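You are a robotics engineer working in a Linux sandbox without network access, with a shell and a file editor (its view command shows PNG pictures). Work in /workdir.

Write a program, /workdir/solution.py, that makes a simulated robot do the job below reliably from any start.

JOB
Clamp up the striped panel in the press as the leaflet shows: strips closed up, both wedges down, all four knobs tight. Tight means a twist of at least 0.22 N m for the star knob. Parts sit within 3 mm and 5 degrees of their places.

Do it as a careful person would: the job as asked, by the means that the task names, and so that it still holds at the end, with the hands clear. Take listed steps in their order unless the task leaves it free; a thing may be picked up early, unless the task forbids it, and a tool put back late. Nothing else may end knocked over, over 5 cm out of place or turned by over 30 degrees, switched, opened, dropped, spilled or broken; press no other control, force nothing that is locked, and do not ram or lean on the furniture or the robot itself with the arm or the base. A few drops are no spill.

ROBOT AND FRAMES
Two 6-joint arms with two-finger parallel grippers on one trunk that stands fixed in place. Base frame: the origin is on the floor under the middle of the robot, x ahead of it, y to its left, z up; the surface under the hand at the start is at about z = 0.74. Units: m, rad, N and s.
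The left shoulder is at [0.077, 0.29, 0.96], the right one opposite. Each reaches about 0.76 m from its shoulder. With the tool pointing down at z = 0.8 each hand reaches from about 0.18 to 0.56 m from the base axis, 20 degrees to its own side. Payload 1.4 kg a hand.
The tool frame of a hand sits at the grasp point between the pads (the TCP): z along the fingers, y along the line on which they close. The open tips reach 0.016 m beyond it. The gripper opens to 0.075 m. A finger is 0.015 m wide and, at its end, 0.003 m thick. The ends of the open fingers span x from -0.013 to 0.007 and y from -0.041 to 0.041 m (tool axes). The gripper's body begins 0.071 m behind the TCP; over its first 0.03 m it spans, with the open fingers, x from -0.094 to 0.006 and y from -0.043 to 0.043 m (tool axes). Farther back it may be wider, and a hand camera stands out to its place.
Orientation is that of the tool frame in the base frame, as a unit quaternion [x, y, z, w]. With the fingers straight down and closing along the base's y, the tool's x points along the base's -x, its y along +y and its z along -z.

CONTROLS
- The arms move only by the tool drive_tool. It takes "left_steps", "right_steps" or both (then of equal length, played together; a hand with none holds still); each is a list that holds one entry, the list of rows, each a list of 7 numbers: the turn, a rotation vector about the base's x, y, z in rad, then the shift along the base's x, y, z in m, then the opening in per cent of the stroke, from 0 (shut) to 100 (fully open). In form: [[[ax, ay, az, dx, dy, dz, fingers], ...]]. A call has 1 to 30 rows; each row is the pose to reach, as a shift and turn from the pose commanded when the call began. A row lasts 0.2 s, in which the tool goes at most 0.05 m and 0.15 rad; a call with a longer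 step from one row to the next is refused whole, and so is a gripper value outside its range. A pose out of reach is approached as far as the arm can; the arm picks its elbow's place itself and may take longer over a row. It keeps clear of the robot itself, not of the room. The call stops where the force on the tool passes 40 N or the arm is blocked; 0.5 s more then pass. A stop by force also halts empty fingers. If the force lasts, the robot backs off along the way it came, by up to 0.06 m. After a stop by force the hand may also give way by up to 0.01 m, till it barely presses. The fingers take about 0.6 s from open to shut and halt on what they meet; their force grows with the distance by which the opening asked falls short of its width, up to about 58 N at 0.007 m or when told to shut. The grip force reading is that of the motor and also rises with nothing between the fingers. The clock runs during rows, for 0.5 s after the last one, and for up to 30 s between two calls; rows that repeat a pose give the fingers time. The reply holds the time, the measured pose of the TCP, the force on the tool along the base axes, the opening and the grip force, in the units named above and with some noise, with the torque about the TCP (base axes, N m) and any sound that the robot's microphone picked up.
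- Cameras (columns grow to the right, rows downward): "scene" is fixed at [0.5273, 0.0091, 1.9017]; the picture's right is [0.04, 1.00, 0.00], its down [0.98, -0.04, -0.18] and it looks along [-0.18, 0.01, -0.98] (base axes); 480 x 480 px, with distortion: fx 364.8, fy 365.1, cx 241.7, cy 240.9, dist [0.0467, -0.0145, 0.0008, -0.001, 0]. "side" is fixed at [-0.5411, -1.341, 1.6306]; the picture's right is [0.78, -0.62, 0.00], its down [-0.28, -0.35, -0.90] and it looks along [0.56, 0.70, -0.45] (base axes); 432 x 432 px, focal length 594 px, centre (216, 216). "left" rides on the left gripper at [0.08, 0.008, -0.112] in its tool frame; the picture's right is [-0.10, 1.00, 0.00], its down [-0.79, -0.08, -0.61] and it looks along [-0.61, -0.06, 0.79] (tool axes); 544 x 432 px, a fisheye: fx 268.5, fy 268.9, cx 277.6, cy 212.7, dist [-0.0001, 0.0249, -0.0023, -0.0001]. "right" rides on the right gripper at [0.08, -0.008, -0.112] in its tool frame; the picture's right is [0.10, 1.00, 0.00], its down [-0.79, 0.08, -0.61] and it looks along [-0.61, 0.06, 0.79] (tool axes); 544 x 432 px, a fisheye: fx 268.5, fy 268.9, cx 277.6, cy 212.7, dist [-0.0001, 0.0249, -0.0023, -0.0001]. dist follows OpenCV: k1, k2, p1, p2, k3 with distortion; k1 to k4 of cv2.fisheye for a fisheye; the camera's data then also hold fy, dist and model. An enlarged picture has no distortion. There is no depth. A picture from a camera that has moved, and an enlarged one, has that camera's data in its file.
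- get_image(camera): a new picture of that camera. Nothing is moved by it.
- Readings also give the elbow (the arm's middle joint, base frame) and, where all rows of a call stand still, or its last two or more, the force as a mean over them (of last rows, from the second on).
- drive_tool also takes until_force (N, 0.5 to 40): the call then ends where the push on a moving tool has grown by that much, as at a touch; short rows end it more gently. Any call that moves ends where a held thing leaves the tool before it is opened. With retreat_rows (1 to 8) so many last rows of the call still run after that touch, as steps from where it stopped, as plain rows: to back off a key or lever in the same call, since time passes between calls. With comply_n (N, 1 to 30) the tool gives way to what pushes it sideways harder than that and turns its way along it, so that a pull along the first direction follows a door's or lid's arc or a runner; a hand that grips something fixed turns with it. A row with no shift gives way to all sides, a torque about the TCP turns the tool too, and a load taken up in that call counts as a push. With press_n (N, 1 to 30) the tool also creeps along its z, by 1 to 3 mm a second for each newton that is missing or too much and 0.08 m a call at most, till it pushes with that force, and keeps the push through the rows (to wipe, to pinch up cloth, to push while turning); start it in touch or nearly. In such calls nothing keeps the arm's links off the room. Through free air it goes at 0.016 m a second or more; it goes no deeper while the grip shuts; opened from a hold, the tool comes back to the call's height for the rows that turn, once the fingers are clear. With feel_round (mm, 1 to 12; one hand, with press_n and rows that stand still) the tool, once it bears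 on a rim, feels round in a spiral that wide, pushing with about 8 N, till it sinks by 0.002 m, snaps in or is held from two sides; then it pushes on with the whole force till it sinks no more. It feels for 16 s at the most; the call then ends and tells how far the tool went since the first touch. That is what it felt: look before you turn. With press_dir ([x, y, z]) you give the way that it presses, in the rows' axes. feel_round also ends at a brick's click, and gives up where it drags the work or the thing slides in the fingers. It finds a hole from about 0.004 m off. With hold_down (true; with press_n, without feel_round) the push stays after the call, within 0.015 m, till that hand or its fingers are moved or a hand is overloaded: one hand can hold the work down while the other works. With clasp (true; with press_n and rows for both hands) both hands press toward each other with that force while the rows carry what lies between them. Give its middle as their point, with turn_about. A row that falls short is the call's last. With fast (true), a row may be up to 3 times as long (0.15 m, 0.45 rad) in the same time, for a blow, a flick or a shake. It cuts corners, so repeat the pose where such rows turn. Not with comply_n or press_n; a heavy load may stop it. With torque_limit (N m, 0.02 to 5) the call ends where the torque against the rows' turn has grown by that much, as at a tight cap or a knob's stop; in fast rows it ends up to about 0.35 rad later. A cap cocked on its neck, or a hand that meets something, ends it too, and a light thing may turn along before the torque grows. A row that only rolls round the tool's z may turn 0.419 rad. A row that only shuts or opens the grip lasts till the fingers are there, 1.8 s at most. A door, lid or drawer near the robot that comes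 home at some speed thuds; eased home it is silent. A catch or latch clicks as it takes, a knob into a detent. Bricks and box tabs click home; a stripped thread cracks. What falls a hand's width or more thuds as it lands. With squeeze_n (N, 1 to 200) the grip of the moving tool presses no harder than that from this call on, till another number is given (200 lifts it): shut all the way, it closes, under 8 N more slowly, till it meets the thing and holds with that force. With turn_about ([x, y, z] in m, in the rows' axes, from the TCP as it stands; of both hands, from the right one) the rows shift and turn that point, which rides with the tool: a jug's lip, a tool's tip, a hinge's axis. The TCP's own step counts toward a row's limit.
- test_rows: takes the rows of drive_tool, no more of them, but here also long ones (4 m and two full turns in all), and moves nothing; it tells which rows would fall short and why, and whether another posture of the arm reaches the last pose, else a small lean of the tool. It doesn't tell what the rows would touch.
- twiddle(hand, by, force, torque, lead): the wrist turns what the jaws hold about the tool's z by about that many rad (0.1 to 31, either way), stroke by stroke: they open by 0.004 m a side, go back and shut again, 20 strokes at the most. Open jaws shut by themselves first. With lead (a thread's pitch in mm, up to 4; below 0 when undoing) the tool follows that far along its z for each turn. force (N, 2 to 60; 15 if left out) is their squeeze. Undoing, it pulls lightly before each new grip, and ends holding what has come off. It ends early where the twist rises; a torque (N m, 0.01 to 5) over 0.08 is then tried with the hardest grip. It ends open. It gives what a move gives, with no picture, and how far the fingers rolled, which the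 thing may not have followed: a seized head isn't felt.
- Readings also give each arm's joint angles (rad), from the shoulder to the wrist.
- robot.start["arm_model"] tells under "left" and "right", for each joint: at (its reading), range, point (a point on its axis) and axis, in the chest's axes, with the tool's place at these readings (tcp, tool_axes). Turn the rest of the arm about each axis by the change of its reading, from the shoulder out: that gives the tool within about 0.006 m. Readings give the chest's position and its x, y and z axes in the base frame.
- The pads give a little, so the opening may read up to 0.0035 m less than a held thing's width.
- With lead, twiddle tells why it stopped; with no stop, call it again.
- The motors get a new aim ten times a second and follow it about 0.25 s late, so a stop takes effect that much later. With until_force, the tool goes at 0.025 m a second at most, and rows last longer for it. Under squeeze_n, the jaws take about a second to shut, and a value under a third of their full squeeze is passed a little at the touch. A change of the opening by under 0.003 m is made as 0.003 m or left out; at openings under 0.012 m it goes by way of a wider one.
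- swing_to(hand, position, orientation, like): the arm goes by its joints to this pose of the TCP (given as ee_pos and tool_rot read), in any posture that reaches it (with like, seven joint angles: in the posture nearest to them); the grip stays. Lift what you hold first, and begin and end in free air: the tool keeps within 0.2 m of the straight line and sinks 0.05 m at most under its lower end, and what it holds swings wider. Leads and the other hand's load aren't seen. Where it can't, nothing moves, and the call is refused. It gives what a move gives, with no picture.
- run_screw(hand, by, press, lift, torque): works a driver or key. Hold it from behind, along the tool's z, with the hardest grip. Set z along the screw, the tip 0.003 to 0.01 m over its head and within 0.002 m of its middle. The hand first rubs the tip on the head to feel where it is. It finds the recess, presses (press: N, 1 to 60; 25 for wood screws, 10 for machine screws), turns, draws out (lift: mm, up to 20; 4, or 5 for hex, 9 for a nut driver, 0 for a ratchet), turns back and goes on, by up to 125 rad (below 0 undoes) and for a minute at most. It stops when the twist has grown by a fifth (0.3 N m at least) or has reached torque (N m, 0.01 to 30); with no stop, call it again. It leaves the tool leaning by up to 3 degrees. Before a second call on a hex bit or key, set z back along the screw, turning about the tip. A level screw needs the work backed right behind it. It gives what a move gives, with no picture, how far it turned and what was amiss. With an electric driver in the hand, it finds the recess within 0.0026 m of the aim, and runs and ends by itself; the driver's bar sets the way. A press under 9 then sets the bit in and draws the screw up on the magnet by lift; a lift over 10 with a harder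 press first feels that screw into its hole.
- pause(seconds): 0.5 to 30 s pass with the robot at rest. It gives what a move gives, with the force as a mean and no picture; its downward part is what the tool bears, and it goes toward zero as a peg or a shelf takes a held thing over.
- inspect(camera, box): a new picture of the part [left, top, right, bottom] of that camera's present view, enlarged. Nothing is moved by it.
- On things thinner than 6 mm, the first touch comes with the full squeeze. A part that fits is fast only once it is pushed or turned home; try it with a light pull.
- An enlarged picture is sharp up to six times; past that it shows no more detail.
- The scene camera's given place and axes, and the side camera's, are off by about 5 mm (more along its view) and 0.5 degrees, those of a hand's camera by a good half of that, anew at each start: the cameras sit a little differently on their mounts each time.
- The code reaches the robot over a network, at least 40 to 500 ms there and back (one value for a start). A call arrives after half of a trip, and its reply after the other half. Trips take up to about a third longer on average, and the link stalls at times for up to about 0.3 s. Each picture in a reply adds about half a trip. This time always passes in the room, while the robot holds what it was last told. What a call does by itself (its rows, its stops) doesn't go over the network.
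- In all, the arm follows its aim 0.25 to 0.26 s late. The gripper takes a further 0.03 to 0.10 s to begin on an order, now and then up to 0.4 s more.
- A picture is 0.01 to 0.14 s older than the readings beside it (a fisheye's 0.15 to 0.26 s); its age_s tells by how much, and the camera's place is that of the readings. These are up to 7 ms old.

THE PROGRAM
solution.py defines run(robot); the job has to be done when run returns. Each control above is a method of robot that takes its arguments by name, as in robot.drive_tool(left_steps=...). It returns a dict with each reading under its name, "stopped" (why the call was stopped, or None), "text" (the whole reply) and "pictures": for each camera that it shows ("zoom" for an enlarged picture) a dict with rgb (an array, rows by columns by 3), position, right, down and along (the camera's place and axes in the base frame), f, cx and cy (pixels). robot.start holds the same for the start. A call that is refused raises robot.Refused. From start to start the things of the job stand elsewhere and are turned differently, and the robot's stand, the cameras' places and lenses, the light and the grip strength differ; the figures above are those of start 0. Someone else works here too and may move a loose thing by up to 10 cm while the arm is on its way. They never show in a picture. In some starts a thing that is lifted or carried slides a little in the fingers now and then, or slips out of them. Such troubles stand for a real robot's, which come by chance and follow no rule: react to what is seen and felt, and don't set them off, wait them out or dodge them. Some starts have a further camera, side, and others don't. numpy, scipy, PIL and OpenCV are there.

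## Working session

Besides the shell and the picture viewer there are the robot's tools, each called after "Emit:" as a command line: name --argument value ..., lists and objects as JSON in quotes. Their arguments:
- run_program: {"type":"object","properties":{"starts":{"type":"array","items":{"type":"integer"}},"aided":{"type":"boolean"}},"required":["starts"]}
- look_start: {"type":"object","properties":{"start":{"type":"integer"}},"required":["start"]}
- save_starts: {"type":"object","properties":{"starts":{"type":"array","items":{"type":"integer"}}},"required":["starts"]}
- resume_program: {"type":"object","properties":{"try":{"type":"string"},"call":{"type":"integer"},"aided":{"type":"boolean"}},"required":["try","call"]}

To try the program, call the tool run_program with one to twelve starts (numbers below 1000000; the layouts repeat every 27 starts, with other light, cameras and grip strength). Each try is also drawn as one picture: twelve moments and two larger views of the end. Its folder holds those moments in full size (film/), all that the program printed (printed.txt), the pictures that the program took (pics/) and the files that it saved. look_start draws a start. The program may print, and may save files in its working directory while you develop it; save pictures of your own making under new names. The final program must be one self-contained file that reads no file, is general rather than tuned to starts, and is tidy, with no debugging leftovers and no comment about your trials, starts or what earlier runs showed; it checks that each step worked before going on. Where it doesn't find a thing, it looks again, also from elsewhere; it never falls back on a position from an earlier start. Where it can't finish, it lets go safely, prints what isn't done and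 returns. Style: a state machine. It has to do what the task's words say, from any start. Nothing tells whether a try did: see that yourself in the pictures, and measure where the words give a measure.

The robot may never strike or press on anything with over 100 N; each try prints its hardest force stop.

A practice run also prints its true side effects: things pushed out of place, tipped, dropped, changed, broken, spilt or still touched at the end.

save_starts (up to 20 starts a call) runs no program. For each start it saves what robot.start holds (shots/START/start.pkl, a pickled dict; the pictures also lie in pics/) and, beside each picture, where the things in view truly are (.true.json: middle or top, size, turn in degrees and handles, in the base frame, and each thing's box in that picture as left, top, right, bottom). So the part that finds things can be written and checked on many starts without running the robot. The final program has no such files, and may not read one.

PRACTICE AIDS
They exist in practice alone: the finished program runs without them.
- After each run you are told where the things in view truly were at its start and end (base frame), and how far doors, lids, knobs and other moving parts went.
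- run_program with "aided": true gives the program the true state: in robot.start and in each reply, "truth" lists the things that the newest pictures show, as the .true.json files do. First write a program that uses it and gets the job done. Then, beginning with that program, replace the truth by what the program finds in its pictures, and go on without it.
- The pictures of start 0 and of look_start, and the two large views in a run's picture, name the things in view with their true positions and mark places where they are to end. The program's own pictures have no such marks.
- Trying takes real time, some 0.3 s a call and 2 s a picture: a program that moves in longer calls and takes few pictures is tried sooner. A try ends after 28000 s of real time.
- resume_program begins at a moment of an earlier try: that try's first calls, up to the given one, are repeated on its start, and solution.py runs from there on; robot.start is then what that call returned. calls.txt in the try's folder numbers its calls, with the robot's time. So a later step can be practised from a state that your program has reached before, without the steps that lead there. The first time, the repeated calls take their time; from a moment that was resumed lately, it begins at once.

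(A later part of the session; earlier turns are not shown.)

```bash
cd /workdir; cat src/e_survey.py src/e_dev.py
```

```text
# ---------------------------------------------------------------- surveying the bench

WEIGHT = {"wide ash": 1.0, "narrow ash": 0.65, "wide walnut": 0.8, "narrow walnut": 0.6, "bar": 1.0, "wedge": 0.2, "knob": 0.2}
COUNT = {"wide ash": 2, "narrow ash": 2, "wide walnut": 1, "narrow walnut": 2, "bar": 2, "wedge": 2, "knob": 4}
CELL = 0.002
# Each wood against the mat, in logarithms: its brightness, its red over green and its green over blue.
WOODS = {"ash": (0.84, 0.22, 0.06), "walnut": (0.03, 0.40, 0.04), "bar": (0.53, 0.36, 0.25)}


class Thing:
    def __init__(self, kind, pose, shape=None):
        self.kind, self.pose, self.shape, self.weight = kind, pose, shape or SHAPES[kind], WEIGHT.get(kind, 0)
        self.sighted = self.oriented = self.settled = False
        self.stud, self.turned, self.twist, self.drag = None, 0.0, 0.0, []

    @property
    def doubt(self):
        """How far off its pose may be; less once a hand's camera has sighted it."""
        return lying(0.001, 0.0003 / self.shape.radius + 0.003) * (1 if self.sighted else 2.5) if self.weight else FIXED

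    @property
    def middle(self):
        return self.pose(self.shape.middle)

    def gap(self, shape, pose, beyond):
        """How near another shape at that pose comes to this thing."""
        return gap_between(self.shape, shape, self.pose.inv @ pose, beyond)


def sweep(view, camera, shape, middle, reach, yaws):
    """The level pose near the middle at which the shape's edges best meet those in the picture."""
    shifts = np.array([[x, y, 0] for x in np.arange(-reach[0], reach[0], 0.005) for y in np.arange(-reach[1], reach[1], 0.005)])
    best = (-1, None)
    for yaw in yaws:
        pose = Pose.flat(*middle, BENCH, yaw)
        eye = pose.inv(camera.p)
        P, T = shape.edges(eye)
        keep = np.flatnonzero(~shape.hides(P, eye))
        keep = keep[::len(keep) // 150 + 1]
        C = camera.inv(pose(P[keep]))
        tangent = np.einsum("nij,nj->ni", view.gradient(C), T[keep] @ pose.R.T @ camera.R)
        facing = np.round(np.arctan2(tangent[:, 0], -tangent[:, 1]) * 8 / np.pi).astype(int) % 8
        uv = np.round(view.pixels(C + (shifts @ camera.R)[:, None])).astype(int).clip(0, view.size - 1)
        score = np.exp(-view.edge_maps[facing, uv[..., 1], uv[..., 0]] ** 2 / 3).mean(1)
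        best = max(best, (score.max(), pose.shifted(shifts[score.argmax()])), key=lambda e: e[0])
    return best[1]


def prism(outline, height):
    """An upright solid on the bench over the outline."""
    foot = outline * [1, 1, 0] + BENCH * Z
    return Shape(curves=[line_samples(a + height * Z, b + height * Z, 0.01) for a, b in zip(foot, np.roll(foot, 1, 0))],
                 solids=[np.r_[foot, foot + height * Z]])


def blur(image, sigma):
    return cv2.GaussianBlur(np.float32(image), (0, 0), sigma)


class Plan:
    """The scene camera's pictures, redrawn from straight above at one height and sorted by colour against the mat."""

    def __init__(self, views, camera, corner, height):
        self.camera, self.corner, self.level = camera, corner, BENCH + height
        rows, columns = np.mgrid[:750, :1220]
        C = camera.inv(self.place(rows / 2 - 0.25, columns / 2 - 0.25))
        image = np.zeros(C.shape, np.float32)
        for view in views:
            uv, shown = np.float32(view.pixels(C)), view.shows(C, 1)
            image[shown] = cv2.remap(view.rgb, uv[..., 0], uv[..., 1], cv2.INTER_LINEAR)[shown]
        self.fine = np.log(image[..., :2].mean(-1) + 20)
        image = np.log(cv2.resize(image, None, fx=0.5, fy=0.5, interpolation=cv2.INTER_AREA) + 6)
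        red = image[..., 0] - image[..., 1]
        mat = np.abs(red - np.percentile(red, 25)) < 0.12
        for _ in range(2):
            usual = blur(image * mat[..., None], 20) / (blur(mat, 20)[..., None] + 1e-9)
            self.colour = np.where(blur(mat, 20)[..., None] > 1e-4, image - usual, 1)
            red = self.colour[..., 0] - self.colour[..., 1]
            mat &= (np.abs(red) < 0.1) & (np.abs(self.colour[..., 1]) < 0.35)
        bright = self.colour[..., 1]
        foreign = np.maximum(np.clip((red - 0.09) / 0.12, 0, 1), np.clip((bright - 0.35) / 0.15, 0, 1))
        traits = np.stack([bright, red, self.colour[..., 1] - self.colour[..., 2]], -1)
        likeness = np.array([1 / (1 + (((traits - wood) / [0.15, 0.1, 0.06]) ** 2).sum(-1)) ** 3 for wood in WOODS.values()])
        self.tones = dict(zip(WOODS, foreign * likeness / likeness.sum(0)), any=foreign)
        self.tones["wedge"] = foreign - self.tones["walnut"]
        self.tones["knob"] = np.maximum(foreign, np.clip(-bright / 0.3, 0, 1))
        _, labels, stats, _ = cv2.connectedComponentsWithStats(cv2.erode(np.uint8(mat), np.ones((3, 3))))
        large = np.flatnonzero(stats[1:, cv2.CC_STAT_AREA] > 3000) + 1
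        outline = cv2.boxPoints(cv2.minAreaRect(np.argwhere(np.isin(labels, large))[:, ::-1].astype(np.int32)))
        self.outline = self.place(*outline.T[::-1])
        self.mat = cv2.fillConvexPoly(np.zeros(mat.shape, np.uint8), np.int32(np.round(outline)), 1) > 0
        self.known = np.zeros(mat.shape, bool)

    def place(self, row, column):
        return np.stack(np.broadcast_arrays(self.corner[0] + row * CELL, self.corner[1] + column * CELL, self.level), -1)

    def shadow(self, shape, pose, grow=0):
        """The cells that a shape covers, as the camera sees it."""
        mask = np.zeros(self.mat.shape, np.uint8)
        for piece in shape.pieces:
            ray = pose(piece) - self.camera.p
            cells = ((self.camera.p + ray * (self.level - self.camera.p[2]) / ray[:, 2:])[:, :2] - self.corner) / CELL
            cv2.fillConvexPoly(mask, cv2.convexHull(np.int32(np.round(cells[:, ::-1] * 16))), 1, shift=4)
        return cv2.dilate(mask, cv2.getStructuringElement(cv2.MORPH_ELLIPSE, (2 * grow + 1,) * 2)) > 0

    def contrast(self, tone):
        """Positive on that tone, negative off it, and zero off the mat or under what is already known."""
        area = 0.4 * self.mat + 0.6 * cv2.dilate(np.uint8(self.mat), np.ones((19, 19)))
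        return np.float32((2 * self.tones[tone] - 1) * area * ~self.known)

    def fills(self, thing):
        """How well the thing's shadow stands out from the mat, with bare mat all round."""
        inner, outer = (self.shadow(thing.shape, thing.pose, grow) for grow in (0, 3))
        own = self.contrast(thing.kind.split()[-1])
        filled, around = np.maximum(own, self.contrast("any"))[inner], np.minimum(own, self.contrast("any"))[outer & ~inner]
        return (filled.sum() / (len(filled) + 1) - around.sum() / (len(around) + 1)) / 2

    def rods(self, tone, length):
        """Poses at which a rod of that length and tone seems to lie."""
        contrast, n = self.contrast(tone), int(length / CELL) - 2 | 1
        best, yaws = np.full(contrast.shape, -1, np.float32), np.zeros(contrast.shape)
        for yaw in np.arange(0, 180, 2):
            turn = cv2.getRotationMatrix2D((305, 187), -float(yaw), 1) + [[0, 0, 55], [0, 0, 173]]
            turned = cv2.warpAffine(contrast, turn, (720, 720))
            body, ends = cv2.blur(turned, (11, n)), cv2.blur(turned, (9, 5))
            sides = cv2.blur(turned, (3, n))
            score = (body - 0.15 * (np.roll(ends, n // 2 + 8, 0) + np.roll(ends, -n // 2 - 7, 0))
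                     - 0.1 * (np.roll(sides, 13, 1) + np.roll(sides, -13, 1)))
            score = cv2.warpAffine(cv2.blur(score, (5, 5)), turn, contrast.shape[::-1], flags=cv2.WARP_INVERSE_MAP | cv2.INTER_LINEAR)
            yaws[score > best] = np.radians(yaw)
            best = np.maximum(best, score)
        return [Pose.flat(*self.place(*at)[:2], BENCH, yaws[at]) for at in self.peaks(best, 0.4, 10)]

    def lumps(self, tone, radius):
        """Places at which a round lump of that size and tone seems to lie."""
        r = np.hypot(*np.mgrid[-20:21, -20:21]) * CELL
        inside, around = r < radius, (r > radius + 0.011) & (r < radius + 0.02)
        score = cv2.filter2D(self.contrast(tone), -1, inside / inside.sum() - 0.7 * around / around.sum())
        return [Pose.flat(*self.place(*at)[:2], BENCH) for at in self.peaks(score, 0.6, 5)]

    def rings(self):
        """Places of a bright ring with a dark eye, as on a knob."""
        r = np.hypot(*np.mgrid[-13:14, -13:14])
        eye, bright, dark = (cv2.filter2D(self.fine, -1, zone / zone.sum()) for zone in (r < 3.3, (r > 4.4) & (r < 6), (r > 8) & (r < 13)))
        score = np.minimum(bright - eye, bright - dark) * np.kron(self.contrast("any") != 0, np.ones((2, 2)))
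        places = [self.place(row / 2 - 0.25, column / 2 - 0.25) for row, column in self.peaks(score, 0.2, 8)]
        return [Pose.flat(*(place + 0.0035 * (self.camera.p - place))[:2], BENCH) for place in places]

    def strangers(self):
        """The outlines of whatever lies on the mat and is not yet known."""
        free = cv2.erode(np.uint8(self.mat & ~self.known), np.ones((7, 7)), borderValue=1)
        blobs = cv2.morphologyEx(np.uint8(self.tones["any"] > 0.5) * free, cv2.MORPH_OPEN, np.ones((5, 5)))
        return [self.place(*cv2.convexHull(contour)[:, 0].T[::-1])
                for contour in cv2.findContours(blobs, cv2.RETR_EXTERNAL, cv2.CHAIN_APPROX_SIMPLE)[0] if cv2.contourArea(contour) > 40]

    @staticmethod
    def peaks(score, least, most):
        cells = np.argwhere((score > least) & (score >= cv2.dilate(score, np.ones((11, 11)))))
        return sorted(map(tuple, cells), key=lambda at: -score[at])[:most]


class Survey:
    """Finds the things on the bench with the scene camera."""

    def __init__(self, robot):
        self.robot, self.camera, self.views, self.mat = robot, None, [], None

    def photograph(self, press=None):
        """Take the whole picture and enlargements of the bench round the press, which is found first if need be."""
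        whole = View(self.robot.get_image(camera="scene")["pictures"]["scene"])
        self.views, camera = [whole], self.camera or whole.given
        pose = press.pose if press else sweep(whole, camera, SHAPES["press"], (0.5, 0), (0.2, 0.25), np.radians(np.arange(-15, 16, 3)))
        for x in (-0.26, 0.05):
            for y in (-0.64, -0.345, -0.05, 0.245):
                uv = whole.pixels(camera.inv(box(x, x + 0.31, y, y + 0.295, 0, 0.02) + pose.p))
                low, high = np.clip(uv.min(0) - 2, 0, whole.size), np.clip(uv.max(0) + 2, 0, whole.size)
                if (high - low).min() > 20:
                    self.views.append(View(self.robot.inspect(camera="scene", box=[int(a) for a in (*low, *high)])["pictures"]["zoom"]))
        return pose

    def find_press(self):
        press = Item(SHAPES["press"], self.photograph(), lying(0.004, 0.02))
        match = Match(self.views, self.views[0].given, 0.012 * np.eye(6)[:, 2:3], [press]).search()
        if press.agree < 0.6:
            raise Trouble("the press is not in view")
        self.camera = match.camera
        return Thing("press", press.pose)

    def fit(self, kind, pose, spread, others):
        """The thing of that kind that fits best near the pose, and the share of its edges that is seen there."""
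        item = Item(SHAPES[kind], pose, spread)
        near = [Item(other.shape, other.pose, measured=False) for other in others if other.gap(item.shape, pose, 0.1) < 0.1]
        Match(self.views, self.camera, FIXED, [item] + near).search(2, 240)
        return Thing(kind, item.pose), item.quality * min(item.seen / 30, 1)

    def find_leaflet(self, press):
        pose = sweep(self.views[0], self.camera, SHAPES["leaflet"], press.pose((0.24, 0, 0))[:2], (0.12, 0.28), np.radians(np.arange(-30, 31, 2)))
        item = Item(SHAPES["leaflet"], pose, lying(0.004, 0.02))
        Match(self.views[:1], self.camera, FIXED, [item]).search()
        return [Thing("leaflet", item.pose)] if item.agree > 0.5 else []

    def find_loose(self, press, placed):
        """The leaflet, the parts that are not yet in the press, and whatever else stands on the mat."""
        found = self.find_leaflet(press)
        plan = Plan(self.views, self.camera, press.pose.p[:2] - [0.27, 0.66], 0.018)
        for thing in [press] + placed + found:
            plan.known |= plan.shadow(thing.shape, thing.pose, 2)

        taken = np.zeros(plan.known.shape, bool)

        def choose(guesses, least):
            rated = []
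            for kind, pose, spread in guesses:
                thing, agree = self.fit(kind, pose, spread, [press] + found)
                rated.append((agree + plan.fills(thing), thing))
                note("  guess", kind, thing.pose.p[:2] * 1e3, round(np.degrees(thing.pose.yaw)), round(agree, 2), round(plan.fills(thing), 2))  #D
            for quality, thing in sorted(rated, key=lambda e: -e[0]):
                wanted = sum(other.kind == thing.kind for other in found + placed) < COUNT[thing.kind]
                if quality > least and wanted and taken[plan.shadow(thing.shape, thing.pose)].mean() < 0.4:
                    found.append(thing)
                    thing.quality = quality  #D
                    taken[plan.shadow(thing.shape, thing.pose)] = True
                    plan.known |= plan.shadow(thing.shape, thing.pose, 1)

        choose([(kind, pose, lying(0.004, 0.015)) for wood in WOODS for pose in plan.rods(wood, 0.272 if wood == "bar" else 0.24)
                for kind in COUNT if kind.endswith(wood)], 1.0)
        choose([("knob", pose, lying(0.0015, 0.3)) for pose in plan.rings()], 1.0)
        choose([("wedge", pose.shifted(0.015 * (self.camera.p - pose.p) * [1, 1, 0]) @ Pose.flat(0, 0, 0, k * np.pi / 4), lying(0.003, 0.2))
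                for pose in plan.lumps("wedge", 0.014) for k in range(8)], 1.0)
        self.plan = plan  #D
        self.mat = faces(np.r_[plan.outline - Z, plan.outline + Z])
        return found + [Thing("stranger", Pose(), prism(outline, 0.12)) for outline in plan.strangers()]
class DEV:  #D
    n = 0  #D
    hook = staticmethod(lambda job, state: None)  #D
    @staticmethod  #D
    def show(m):  #D
        import dev  #D
        DEV.n += 1; note("  pic", DEV.n)  #D
        cv2.imwrite(f"m{DEV.n:03d}.jpg", dev.grid([dev.draw(m, k, 1.5) for k in range(len(m.views))], len(m.views))[..., ::-1], [1, 85])  #D
```

```bash
cd /workdir; cat src/f_cell.py
```

```text
# ---------------------------------------------------------------- picking and carrying

PAD = np.array([0, 0, 0.008])
LEANS = (0.15, 0.3, 0.0, 0.45, -0.15, 0.6, 0.72, -0.3, 0.84, 0.93, 0.99, 1.05, 1.11, 1.15)
LIKENESS = {"knob": 24, "wedge": 1, "wide ash": 1}
KNOB_WIDTH, EMPTY = 0.035, 0.012
MEASURED = {"press", *WEIGHT}
SLIP = loose([0.002, 0.0005, 0.002], [0.02, 0.04, 0.012])
# How much wider than the thing the fingers open, the gap that the hand keeps from all else, and what that costs.
TAKING = [(0.016, 0.003, 0), (0.011, 0.0025, 2.5), (0.008, 0.0012, 4)]
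BRUSHING = [(0.008, -0.0006, 8), (0.008, -0.002, 30)]
LEAVING = [(0.007, 0.002, 0), (0.003, 0.001, 2)]
CLOSE = [190, 90, 370, 270]


def pad_pose(point, heading, lean):
    """The tool's pose that puts the middle of the fingertips at the point."""
    R = tool_axes(heading, lean)
    return Pose(point - R @ PAD, R)


class Grip:
    """A way to hold an upright thing: the tool's poses in its frame, one for each turn that leaves the thing alike.

    A rough grip serves only to bring the thing to a handier spot.
    """

    def __init__(self, kind, point, heading, lean, cost, rough=False):
        turns = LIKENESS.get(kind, 2)
        self.tools = [Pose.flat(0, 0, 0, 2 * np.pi * k / turns) @ pad_pose(np.array(point), heading, lean) for k in range(turns)]
        self.lean, self.cost, self.rough = lean, cost + 0.5 * LEANS.index(lean), rough
        self.width = KNOB_WIDTH if kind == "knob" else np.ptp(SHAPES[kind].corners @ self.tools[0].R[:, 1])


def all_grips(kind):
    def short(by, heading, height):
        return -by * np.cos(heading), -by * np.sin(heading), height

    if kind == "knob":
        holds = [((0, 0, 0.0145), 0, 0), (short(0.003, 0, 0.017), 0, 10, True), (short(0.006, 0, 0.018), 0, 20, True)]
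    elif kind == "wedge":
        holds = [((0, 0, 0.042), k * np.pi / 2, 9 * (k % 2)) for k in range(4)]
        holds += [(short(by, heading, height), heading, cost + 20 * abs(wrap(heading, np.pi / 2)), True) for heading in np.arange(64) * np.pi / 32
                  for by, height, cost in ((0, 0.043, 12), (0.004, 0.043, 16), (0.008, 0.044, 20), (0, 0.048, 28), (0.006, 0.048, 30))]
    else:
        holds = [(short(SHAPES[kind].high[0] - 0.087 + more, heading, 0.012), heading, cost)
                 for heading in (0, np.pi)[:3 - LIKENESS.get(kind, 2)] for more, cost in ((0, 0), (0.018, 1.5), (0.036, 4))]
    return sorted((Grip(kind, point, heading, lean, *rest) for point, heading, *rest in holds for lean in LEANS), key=lambda g: g.cost)


GRIPS = {kind: all_grips(kind) for kind in WEIGHT}


class Hold:
    """A grip as a hand can apply it at one place: the tool's pose on the thing, and the one it comes in with."""

    def __init__(self, hand, grip, tool, taking, opening, cost):
        self.hand, self.grip, self.tool, self.taking, self.opening, self.cost = hand, grip, tool, taking, opening, cost


class Cell:
    """The bench with what is known to be on it, and the two hands that work there."""

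    def __init__(self, robot):
        self.robot = robot
        self.hands = [Hand(robot, name) for name in SIDE]
        self.survey, self.things, self.press, self.wary = Survey(robot), [], None, True

    def lying_about(self):
        return [thing for thing in self.things if all(thing is not hand.held for hand in self.hands)]

    # ---- looking through a hand

    def look(self, hand, doubts=None, zoom=None, strict=True):
        """Match a picture from the hand to the things; correct their places, the grasp and the arm's errors.

        The things named in the doubts, and the held one, are searched for more widely if they fit poorly.
        A picture that fits poorly as a whole corrects nothing; in a strict look the held thing has to be seen.
        """
        hand.settle()
        views = [hand.picture()] + ([hand.picture(zoom)] if zoom else [])
        camera, spread = hand.camera_spread()
        tool, doubts = hand.tool, dict(doubts or {})
        items = {thing: Item(thing.shape, thing.pose, doubts.get(thing, thing.doubt), measured=thing.kind in MEASURED)
                 for thing in self.lying_about() if np.linalg.norm(thing.middle - camera.p) < 0.28 + thing.shape.radius}
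        if hand.held:
            pose = tool @ hand.grasp
            slip = np.block([[tool.R, skew(tool(PAD) - pose.p) @ tool.R], [np.zeros((3, 3)), tool.R]])
            doubts[hand.held] = slip @ hand.slip
            items[hand.held] = Item(hand.held.shape, pose, doubts[hand.held], rides=True)
        fingers = Item(hand_shape(hand.width), tool, rides=True, measured=False)
        match = Match(views, camera, spread, [*items.values(), fingers]).search()
        for thing, doubt in doubts.items():
            item = items[thing]
            if thing.kind == "wedge" and not thing.oriented and item.seen > 10:
                match.retry(item, [item.pose @ Pose.flat(0, 0, 0, k * np.pi / 2) for k in (1, 2, 3)], doubt * 0.5)
            if item.seen > 10 and (item.agree < 0.55 or item.firm < 0.25 and not (item.rides and thing.kind == "wedge")):
                note("  retry", thing.kind, item.agree, item.firm)  #D
                match.retry(item, [item.start], doubt * (5 if item.rides else 2.5))
        note("look", hand.name, "agree", match.agree, "cam", camera.twist_to(match.camera) * 1e3, [(t.kind, round(i.seen), round(float(i.agree), 2), round(float(i.firm), 2)) for t, i in items.items() if i.seen > 10])  #D
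        DEV.show(match)  #D
        fits = sum(item.seen * (item.agree - 0.45) for item in items.values() if not item.rides and item.seen > 10) >= 0
        if fits:
            hand.learn(match)
        for thing, item in items.items():
            item.found = item.seen > 10 and item.agree > 0.45 and (fits or item.rides)
            if item.found and item.rides:
                note("  grasp change", hand.grasp.twist_to(tool.inv @ item.pose) * 1e3)  #D
                hand.grasp = tool.inv @ item.pose
            elif item.found and (thing in doubts or not thing.settled):
                thing.pose, thing.sighted = item.pose, thing.sighted or item.seen > 50
        if hand.held and (hand.width < EMPTY or strict and not (fits and items[hand.held].found)):
            raise Trouble(f"the {hand.held.kind} is not seen in the fingers")
        return match, items

    def measure(self, hand, thing, doubt, zoom=None):
        """Look for the thing through the hand and correct its pose."""
        match, items = self.look(hand, {thing: doubt}, zoom)
        if not items[thing].found:
            raise Trouble(f"the {thing.kind} is not where it was expected")
        return match, items

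    # ---- keeping clear

    @staticmethod
    def bodies(tool, width, held, grasp):
        return [(hand_shape(round(width, 3)), tool)] + ([(held.shape, tool @ grasp)] if held else [])

    def clearance(self, tool, width, held=None, grasp=None, ignore=(), beyond=0.02):
        """The least gap from the hand, and from what it holds, to the bench and the things on it."""
        bodies = self.bodies(tool, width, held, grasp)
        things = [thing for thing in self.lying_about() if thing is not held and thing not in ignore]
        gaps = [thing.gap(shape, pose, beyond) for shape, pose in bodies for thing in things]
        return min([beyond] + gaps + [pose(shape.corners)[:, 2].min() - BENCH for shape, pose in bodies])

    def raised(self, hand, pose, height):
        """The pose lifted by the height, and drawn toward the shoulder if the arm needs that."""
        inward = unit((shoulder(hand.side) - pose.p) * [1, 1, 0])
        for back in (0, 0.1, 0.3, 0.6, 1.0):
            above = pose.shifted(height * (Z + back * inward))
            if hand.solve(above, -0.02) is not None:
                return above
        return None

    def route(self, hand, goal):
        """Joint angles up, across and down to the goal: well clear of everything, but for its two ends."""
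        start, width = hand.tool, hand.width if hand.held else hand.opening

        def gaps(q):
            return self.clearance(hand.tool_at(q), width, hand.held, hand.grasp), hand.trunk_gap(q, hand.held, hand.grasp)

        def safe(q):
            tool = hand.tool_at(q)
            away = min(np.linalg.norm((tool.p - end.p)[:2]) + 0.1 * np.linalg.norm(end.twist_to(tool)[3:]) for end in (start, goal))
            lowest = min(pose(shape.corners)[:, 2].min() for shape, pose in self.bodies(tool, width, hand.held, hand.grasp))
            gap, trunk = gaps(q)
            return gap >= min(0.018, needed + 0.15 * away) and trunk >= needed and lowest - BENCH >= min(0.052, away)

        needed = min(0.012, 0.7 * min(gaps(hand.solve(goal, -0.04))))
        least = min(0.001, min(gaps(hand.q)) - 0.001)
        for height in (0, 0.03, 0.06, 0.09, 0.12, 0.16, 0.2, 0.25):
            level = min(start.p[2], goal.p[2]) + height
            over_start = self.raised(hand, start, max(level - start.p[2], 0))
            over_goal = self.raised(hand, goal, max(level - goal.p[2], 0.012))
            if over_start is None or over_goal is None:
                continue
            up, down = hand.line(start, [over_start], 0.025), hand.line(over_goal, [goal], 0.012)
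            if up is None or down is None:
                continue
            a, b = up[-1], hand.solve(over_goal, -0.04)
            n = int(max(np.abs(b - a).max() / 0.11, np.linalg.norm(over_goal.p - over_start.p) / 0.03)) + 1
            across = [a + (b - a) * k / (2 * n) for k in range(2 * n + 1)]
            if all(map(safe, across)) and all(min(gaps(q)) > least for q in up[1:] + down):
                return up + across[2::2] + down
        raise Trouble(f"no clear way for the {hand.name} arm")

    def travel(self, hand, goal):
        for other in self.hands:
            if other is not hand:
                self.retire(other)
        if hand.solve(goal, -0.04) is None:
            raise Trouble(f"the {hand.name} arm cannot reach")
        hand.follow(self.route(hand, goal))

    def rise(self, hand, height, **options):
        above = self.raised(hand, hand.tool, height)
        if above is not None and height > 0:
            hand.move(above, **{"step": 0.012, **options})

    def retire(self, hand):
        """Lift the hand clear of everything and park it."""
        if not hand.parked:
            try:
                hand.follow(self.route(hand, hand.tool_at(inverse(hand.side, hand.rest))))
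            except Trouble:
                self.rise(hand, BENCH + 0.17 - hand.tool.p[2], step=0.03)
            hand.park()

    # ---- grasping

    def reaches(self, hand, tool):
        """Whether the hand can come straight down to this pose."""
        low = hand.solve(tool, 0.02)
        high = None if low is None else hand.solve(tool.shifted(0.035 * Z), 0.0)
        return high is not None and min(hand.trunk_gap(low), hand.trunk_gap(high)) > 0.004

    def find_hold(self, hand, thing, pose, grip, taking):
        """The handiest way for the hand to take the thing at that pose with this grip, or to leave it there."""
        fits = LEAVING if not taking else TAKING + BRUSHING if grip.rough else TAKING
        for tilt in (0, 0.14, -0.14, 0.28, -0.28) if taking and thing.shape.radius > 0.1 else (0,):
            tilted = [tool.nudged(np.r_[0.014 * abs(tilt) * Z, tilt * np.cross(tool.R[:, 1], Z)], tool(PAD)) for tool in grip.tools]
            rooms = [joint_room(hand.solve(pose @ tool)) for tool in tilted]
            for k in np.argsort(rooms)[::-1]:
                tool = pose @ tilted[k]
                if rooms[k] > 0.02 and self.reaches(hand, tool):
                    for spare, margin, cost in fits:
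                        if all(self.clearance(tool.shifted(h * Z), grip.width + spare, ignore=[thing], beyond=0.004) > margin for h in (0, 0.02)):
                            bend = hand.solve(tool)[2]
                            stretch = max(1.2 - bend, 0) * (2 if taking else 10) + 15 * max(STRETCHED - bend, 0)
                            cost += 40 * abs(tilt) + 12 * max(0.3 - rooms[k], 0) + stretch
                            return Hold(hand, grip, grip.tools[k], tilted[k], grip.width + spare, cost)
        return None

    def plan(self, things, goal):
        """The next carry (thing, hold, place, hold there) toward the goal: straight to it, or to a spot for a new grip."""
        if not things:
            raise Trouble("a part is not to be found")
        kind = things[0].kind
        ends = [end for hand in self.hands for grip in GRIPS[kind]
                if not grip.rough and (end := self.find_hold(hand, things[0], goal, grip, False))]

        def best(thing, pose, ends):
            """The cheapest (cost, hold, end) that takes the thing at the pose with the hand and grip of one of the ends."""
            found = (np.inf, None, None)
            for end in sorted(ends, key=lambda end: end.cost + end.grip.cost):
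                if end.cost + end.grip.cost < found[0] and (hold := self.find_hold(end.hand, thing, pose, end.grip, True)):
                    found = min(found, (end.cost + end.grip.cost + hold.cost, hold, end), key=lambda e: e[0])
            return found

        (cost, hold, end), thing = min(((best(thing, thing.pose, ends), thing) for thing in things), key=lambda e: e[0][0])
        if hold:
            return thing, hold, goal, end
        options = []
        for thing in things:
            holds = (hold for grip in GRIPS[kind] for hand in self.hands if (hold := self.find_hold(hand, thing, thing.pose, grip, True)))
            holds = sorted(islice(holds, 24), key=lambda hold: hold.cost + hold.grip.cost)
            found = 0
            for spot in self.free_spots(thing) if holds else ():
                first = next(((hold, end) for hold in holds[:12] if (end := self.find_hold(hold.hand, thing, spot, hold.grip, False))), None)
                onward = best(thing, spot, ends)[0] if first else np.inf
                if onward < np.inf:
                    hold, end = first
                    cost = hold.cost + hold.grip.cost + end.cost + 2 * onward + 10 * np.linalg.norm(spot.p - thing.pose.p)
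                    options.append((cost, len(options), thing, hold, spot, end))
                    if (found := found + 1) == 8:
                        break
        if not options:
            raise Trouble(f"no way to bring a {kind} to its place")
        return min(options)[2:]

    def free_spots(self, thing):
        """Places on the bench with room round them, the nearest first."""
        others = [other for other in self.lying_about() if other is not thing]
        origin = self.press.pose.p
        places = [np.array([x, y, BENCH]) for x in np.arange(0.27, 0.63, 0.05) for y in np.arange(-0.45, 0.46, 0.05)]
        for place in sorted(places, key=lambda place: np.linalg.norm(place - thing.pose.p) + 0.7 * np.linalg.norm(place - origin)):
            for yaw in np.arange(0, 2 * np.pi / LIKENESS.get(thing.kind, 2) - 0.01, np.pi / 4):
                spot = Pose.flat(*place, yaw)
                corners = spot(thing.shape.corners)
                if (depth_in(corners, self.survey.mat).min() > 0.02 and corners[:, 0].min() > 0.2
                        and all(other.gap(thing.shape, spot, 0.025) >= 0.025 for other in others)):
                    yield spot

    def pick(self, thing, hold):
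        """Look at the thing from just above and take it; false if it lies otherwise than the hold was planned for."""
        hand, planned = hold.hand, thing.pose
        hand.opening = hold.opening
        self.travel(hand, (planned @ hold.taking).shifted(0.035 * Z))
        _, items = self.measure(hand, thing, lying(0.003, 0.002 / thing.shape.radius))
        if thing.kind == "knob":
            back = Pose(R=thing.pose.R.T @ planned.R)
            hold.tool, hold.taking, planned = back @ hold.tool, back @ hold.taking, planned @ back.inv
        thing.oriented = thing.oriented or thing.kind == "wedge"
        note("pick", thing.kind, "seen off", planned.twist_to(thing.pose) * 1e3, round(items[thing].quality, 2))  #D
        tool = thing.pose @ hold.taking
        for other, item in items.items():
            if self.wary and item.seen > 60 and item.agree < 0.25 and other.gap(hand_shape(hand.width), tool, 0.08) < 0.08:
                self.wary = False
                raise Trouble(f"a {other.kind} has been moved")
        change = planned.twist_to(thing.pose)
        if np.linalg.norm(change[:3]) > 0.01 or np.linalg.norm(change[3:]) > 0.3 or hand.solve(tool, -0.03) is None:
            return False
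        hand.move(tool.shifted(0.02 * Z), tool.shifted(0.008 * Z))
        hand.arrive(tool, tool.shifted(0.008 * Z))
        hand.set_opening(0)
        note("gripped", thing.kind, hand.width, hold.grip.width, "off", tool.inv(hand.tool.p) * 1e3)  #D
        if abs(hand.width - hold.grip.width + 0.0015) > (0.012 if hold.grip.rough else 0.0035):
            raise Trouble(f"the fingers missed the {thing.kind}")
        grasp = hand.tool.inv @ thing.pose
        hand.held, hand.grasp = thing, Pose(grasp.p * [1, 0, 1] + hold.tool.inv.p * Y, hold.tool.inv.R)
        hand.slip = np.c_[SLIP, np.r_[0, 0, 0, 0.2 * hold.tool.R[2]]] if hold.grip.rough or thing.kind == "knob" else SLIP
        self.wary = True
        self.rise(hand, 0.025)
        if self.look(hand, zoom=CLOSE if thing.shape.radius < 0.1 else None, strict=False)[1][thing].agree > 0.7:
            hand.slip = 0.4 * hand.slip
        return True

    def release(self, hand, spare=0.010):
        hand.held.pose = hand.tool @ hand.grasp
        hand.held = None
        hand.set_opening(hand.width + spare)

    def hover(self, hand, pose, zoom=None):
        """Bring the held thing to the pose and see how it lies in the fingers; go on until the two agree."""
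        thing = hand.held
        for _ in range(4):
            self.travel(hand, pose @ hand.grasp.inv)
            if not self.look(hand, zoom=zoom, strict=False)[1][thing].found:
                self.rise(hand, 0.02)
                self.look(hand, zoom=zoom)
            elif np.linalg.norm((hand.tool @ hand.grasp)(thing.shape.corners) - pose(thing.shape.corners), axis=1).max() < 0.008:
                return
        raise Trouble(f"the {thing.kind} does not come to lie over its place")

    def set_down(self, hand, spot):
        """Stand the held thing on the bench."""
        thing = hand.held
        self.travel(hand, spot.shifted(0.015 * Z) @ hand.grasp.inv)
        tool = hand.tool.shifted(-0.015 * Z)
        self.look(hand, strict=False)
        turned = tool @ hand.grasp
        spot = Pose.flat(*turned.p[:2], BENCH, turned.yaw)
        hand.move(*[spot.shifted(h * Z) @ hand.grasp.inv for h in (0.008, -0.001)], step=0.004, learn=0)
        self.release(hand)
        thing.pose, thing.sighted = Pose.flat(*thing.pose.p[:2], BENCH, thing.pose.yaw), False
        self.rise(hand, 0.035)

    def put_aside(self, hand):
        """Stand the held thing on the nearest free spot that the hand can reach with it."""
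        thing, turns = hand.held, LIKENESS.get(hand.held.kind, 2)
        thing.pose = hand.tool @ hand.grasp
        for spot in self.free_spots(thing):
            for place in (spot @ Pose.flat(0, 0, 0, 2 * np.pi * k / turns) for k in range(turns)):
                tool = place @ hand.grasp.inv
                if hand.solve(tool, 0.15) is not None and self.reaches(hand, tool) and self.clearance(tool.shifted(0.005 * Z), hand.width + 0.012) > 0.002:
                    return self.set_down(hand, place)
        drop = next(h for h in np.arange(0, 0.5, 0.002) if self.clearance(hand.tool.shifted(-h * Z), hand.width, thing, hand.grasp) < 0.001)
        hand.move(hand.tool.shifted(-drop * Z), learn=0)
        self.release(hand)

    def find_groove(self, strip):
        """Look at a long side of a wide ash strip, and turn its frame so that the groove lies at -y."""
        along = np.arange(-0.11, 0.11, 0.002)
        for offset, side in ((0.15, 1), (0.15, -1), (0.09, 1), (0.09, -1), (0.22, 1), (0.22, -1)):
            face = np.array([[(x, side * strip.shape.high[1], z) for x in along] for z in (0.0035, 0.0075, 0.009, 0.0105, 0.0148)])
            point = strip.pose((0, side * offset, 0.075))
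            stands = ((hand, pad_pose(point + 0.03 * unit((point - shoulder(hand.side)) * [1, 1, 0]), heading, lean))
                      for lean in (0.15, 0.45, 0.72) for hand in sorted(self.hands, key=lambda hand: -hand.side * point[1])
                      for heading in wrap(strip.pose.yaw, np.pi) + np.array([0, np.pi]))
            hand, tool = next(((hand, tool) for hand, tool in stands
                               if self.reaches(hand, tool) and self.clearance(tool, STROKE) > 0.015), (None, None))
            if hand is None:
                continue
            hand.opening = STROKE
            self.travel(hand, tool)
            match, items = self.measure(hand, strip, lying(0.003, 0.02), hand.box_round(strip.middle, 200))
            shade = match.brightness(items[strip].local(face))
            shade = shade[:, ~np.isnan(shade).any(0)]
            note("GROOVE", side, offset, shade.shape[1], np.median(shade, 1) if shade.size else None, np.degrees(strip.pose.yaw), strip.pose.p)  #D
            if shade.shape[1] > 30:
                groove = np.median(shade[1:4].min(0) / shade[[0, 4]].mean(0))
                note("  ratio", groove)  #D
                if not 0.85 < groove < 0.9:
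                    if (groove < 0.85) == (side > 0):
                        strip.pose = strip.pose @ Pose.flat(0, 0, 0, np.pi)
                    strip.oriented = True
                    return
        raise Trouble("the groove of a wide ash strip cannot be seen")

    def fetch(self, things, goal):
        """Take one of the things so that it can go to the goal; gives the hand and the thing's pose there."""
        for _ in range(8):
            thing, hold, place, end = self.plan(things, goal)
            if thing.kind == "wide ash" and not thing.oriented:
                self.find_groove(thing)
                continue
            note("FETCH", thing.kind, hold.hand.name, "lean", hold.grip.lean, "rough" * hold.grip.rough, "cost", hold.cost, end.cost, thing.pose.p, "direct" if place is goal else (place.p, place.yaw))  #D
            if self.pick(thing, hold):
                there = place @ end.tool @ hold.tool.inv
                if place is goal:
                    return hold.hand, there
                self.set_down(hold.hand, there)
                things = [thing]
        raise Trouble(f"the {things[0].kind} does not get to its place")
```

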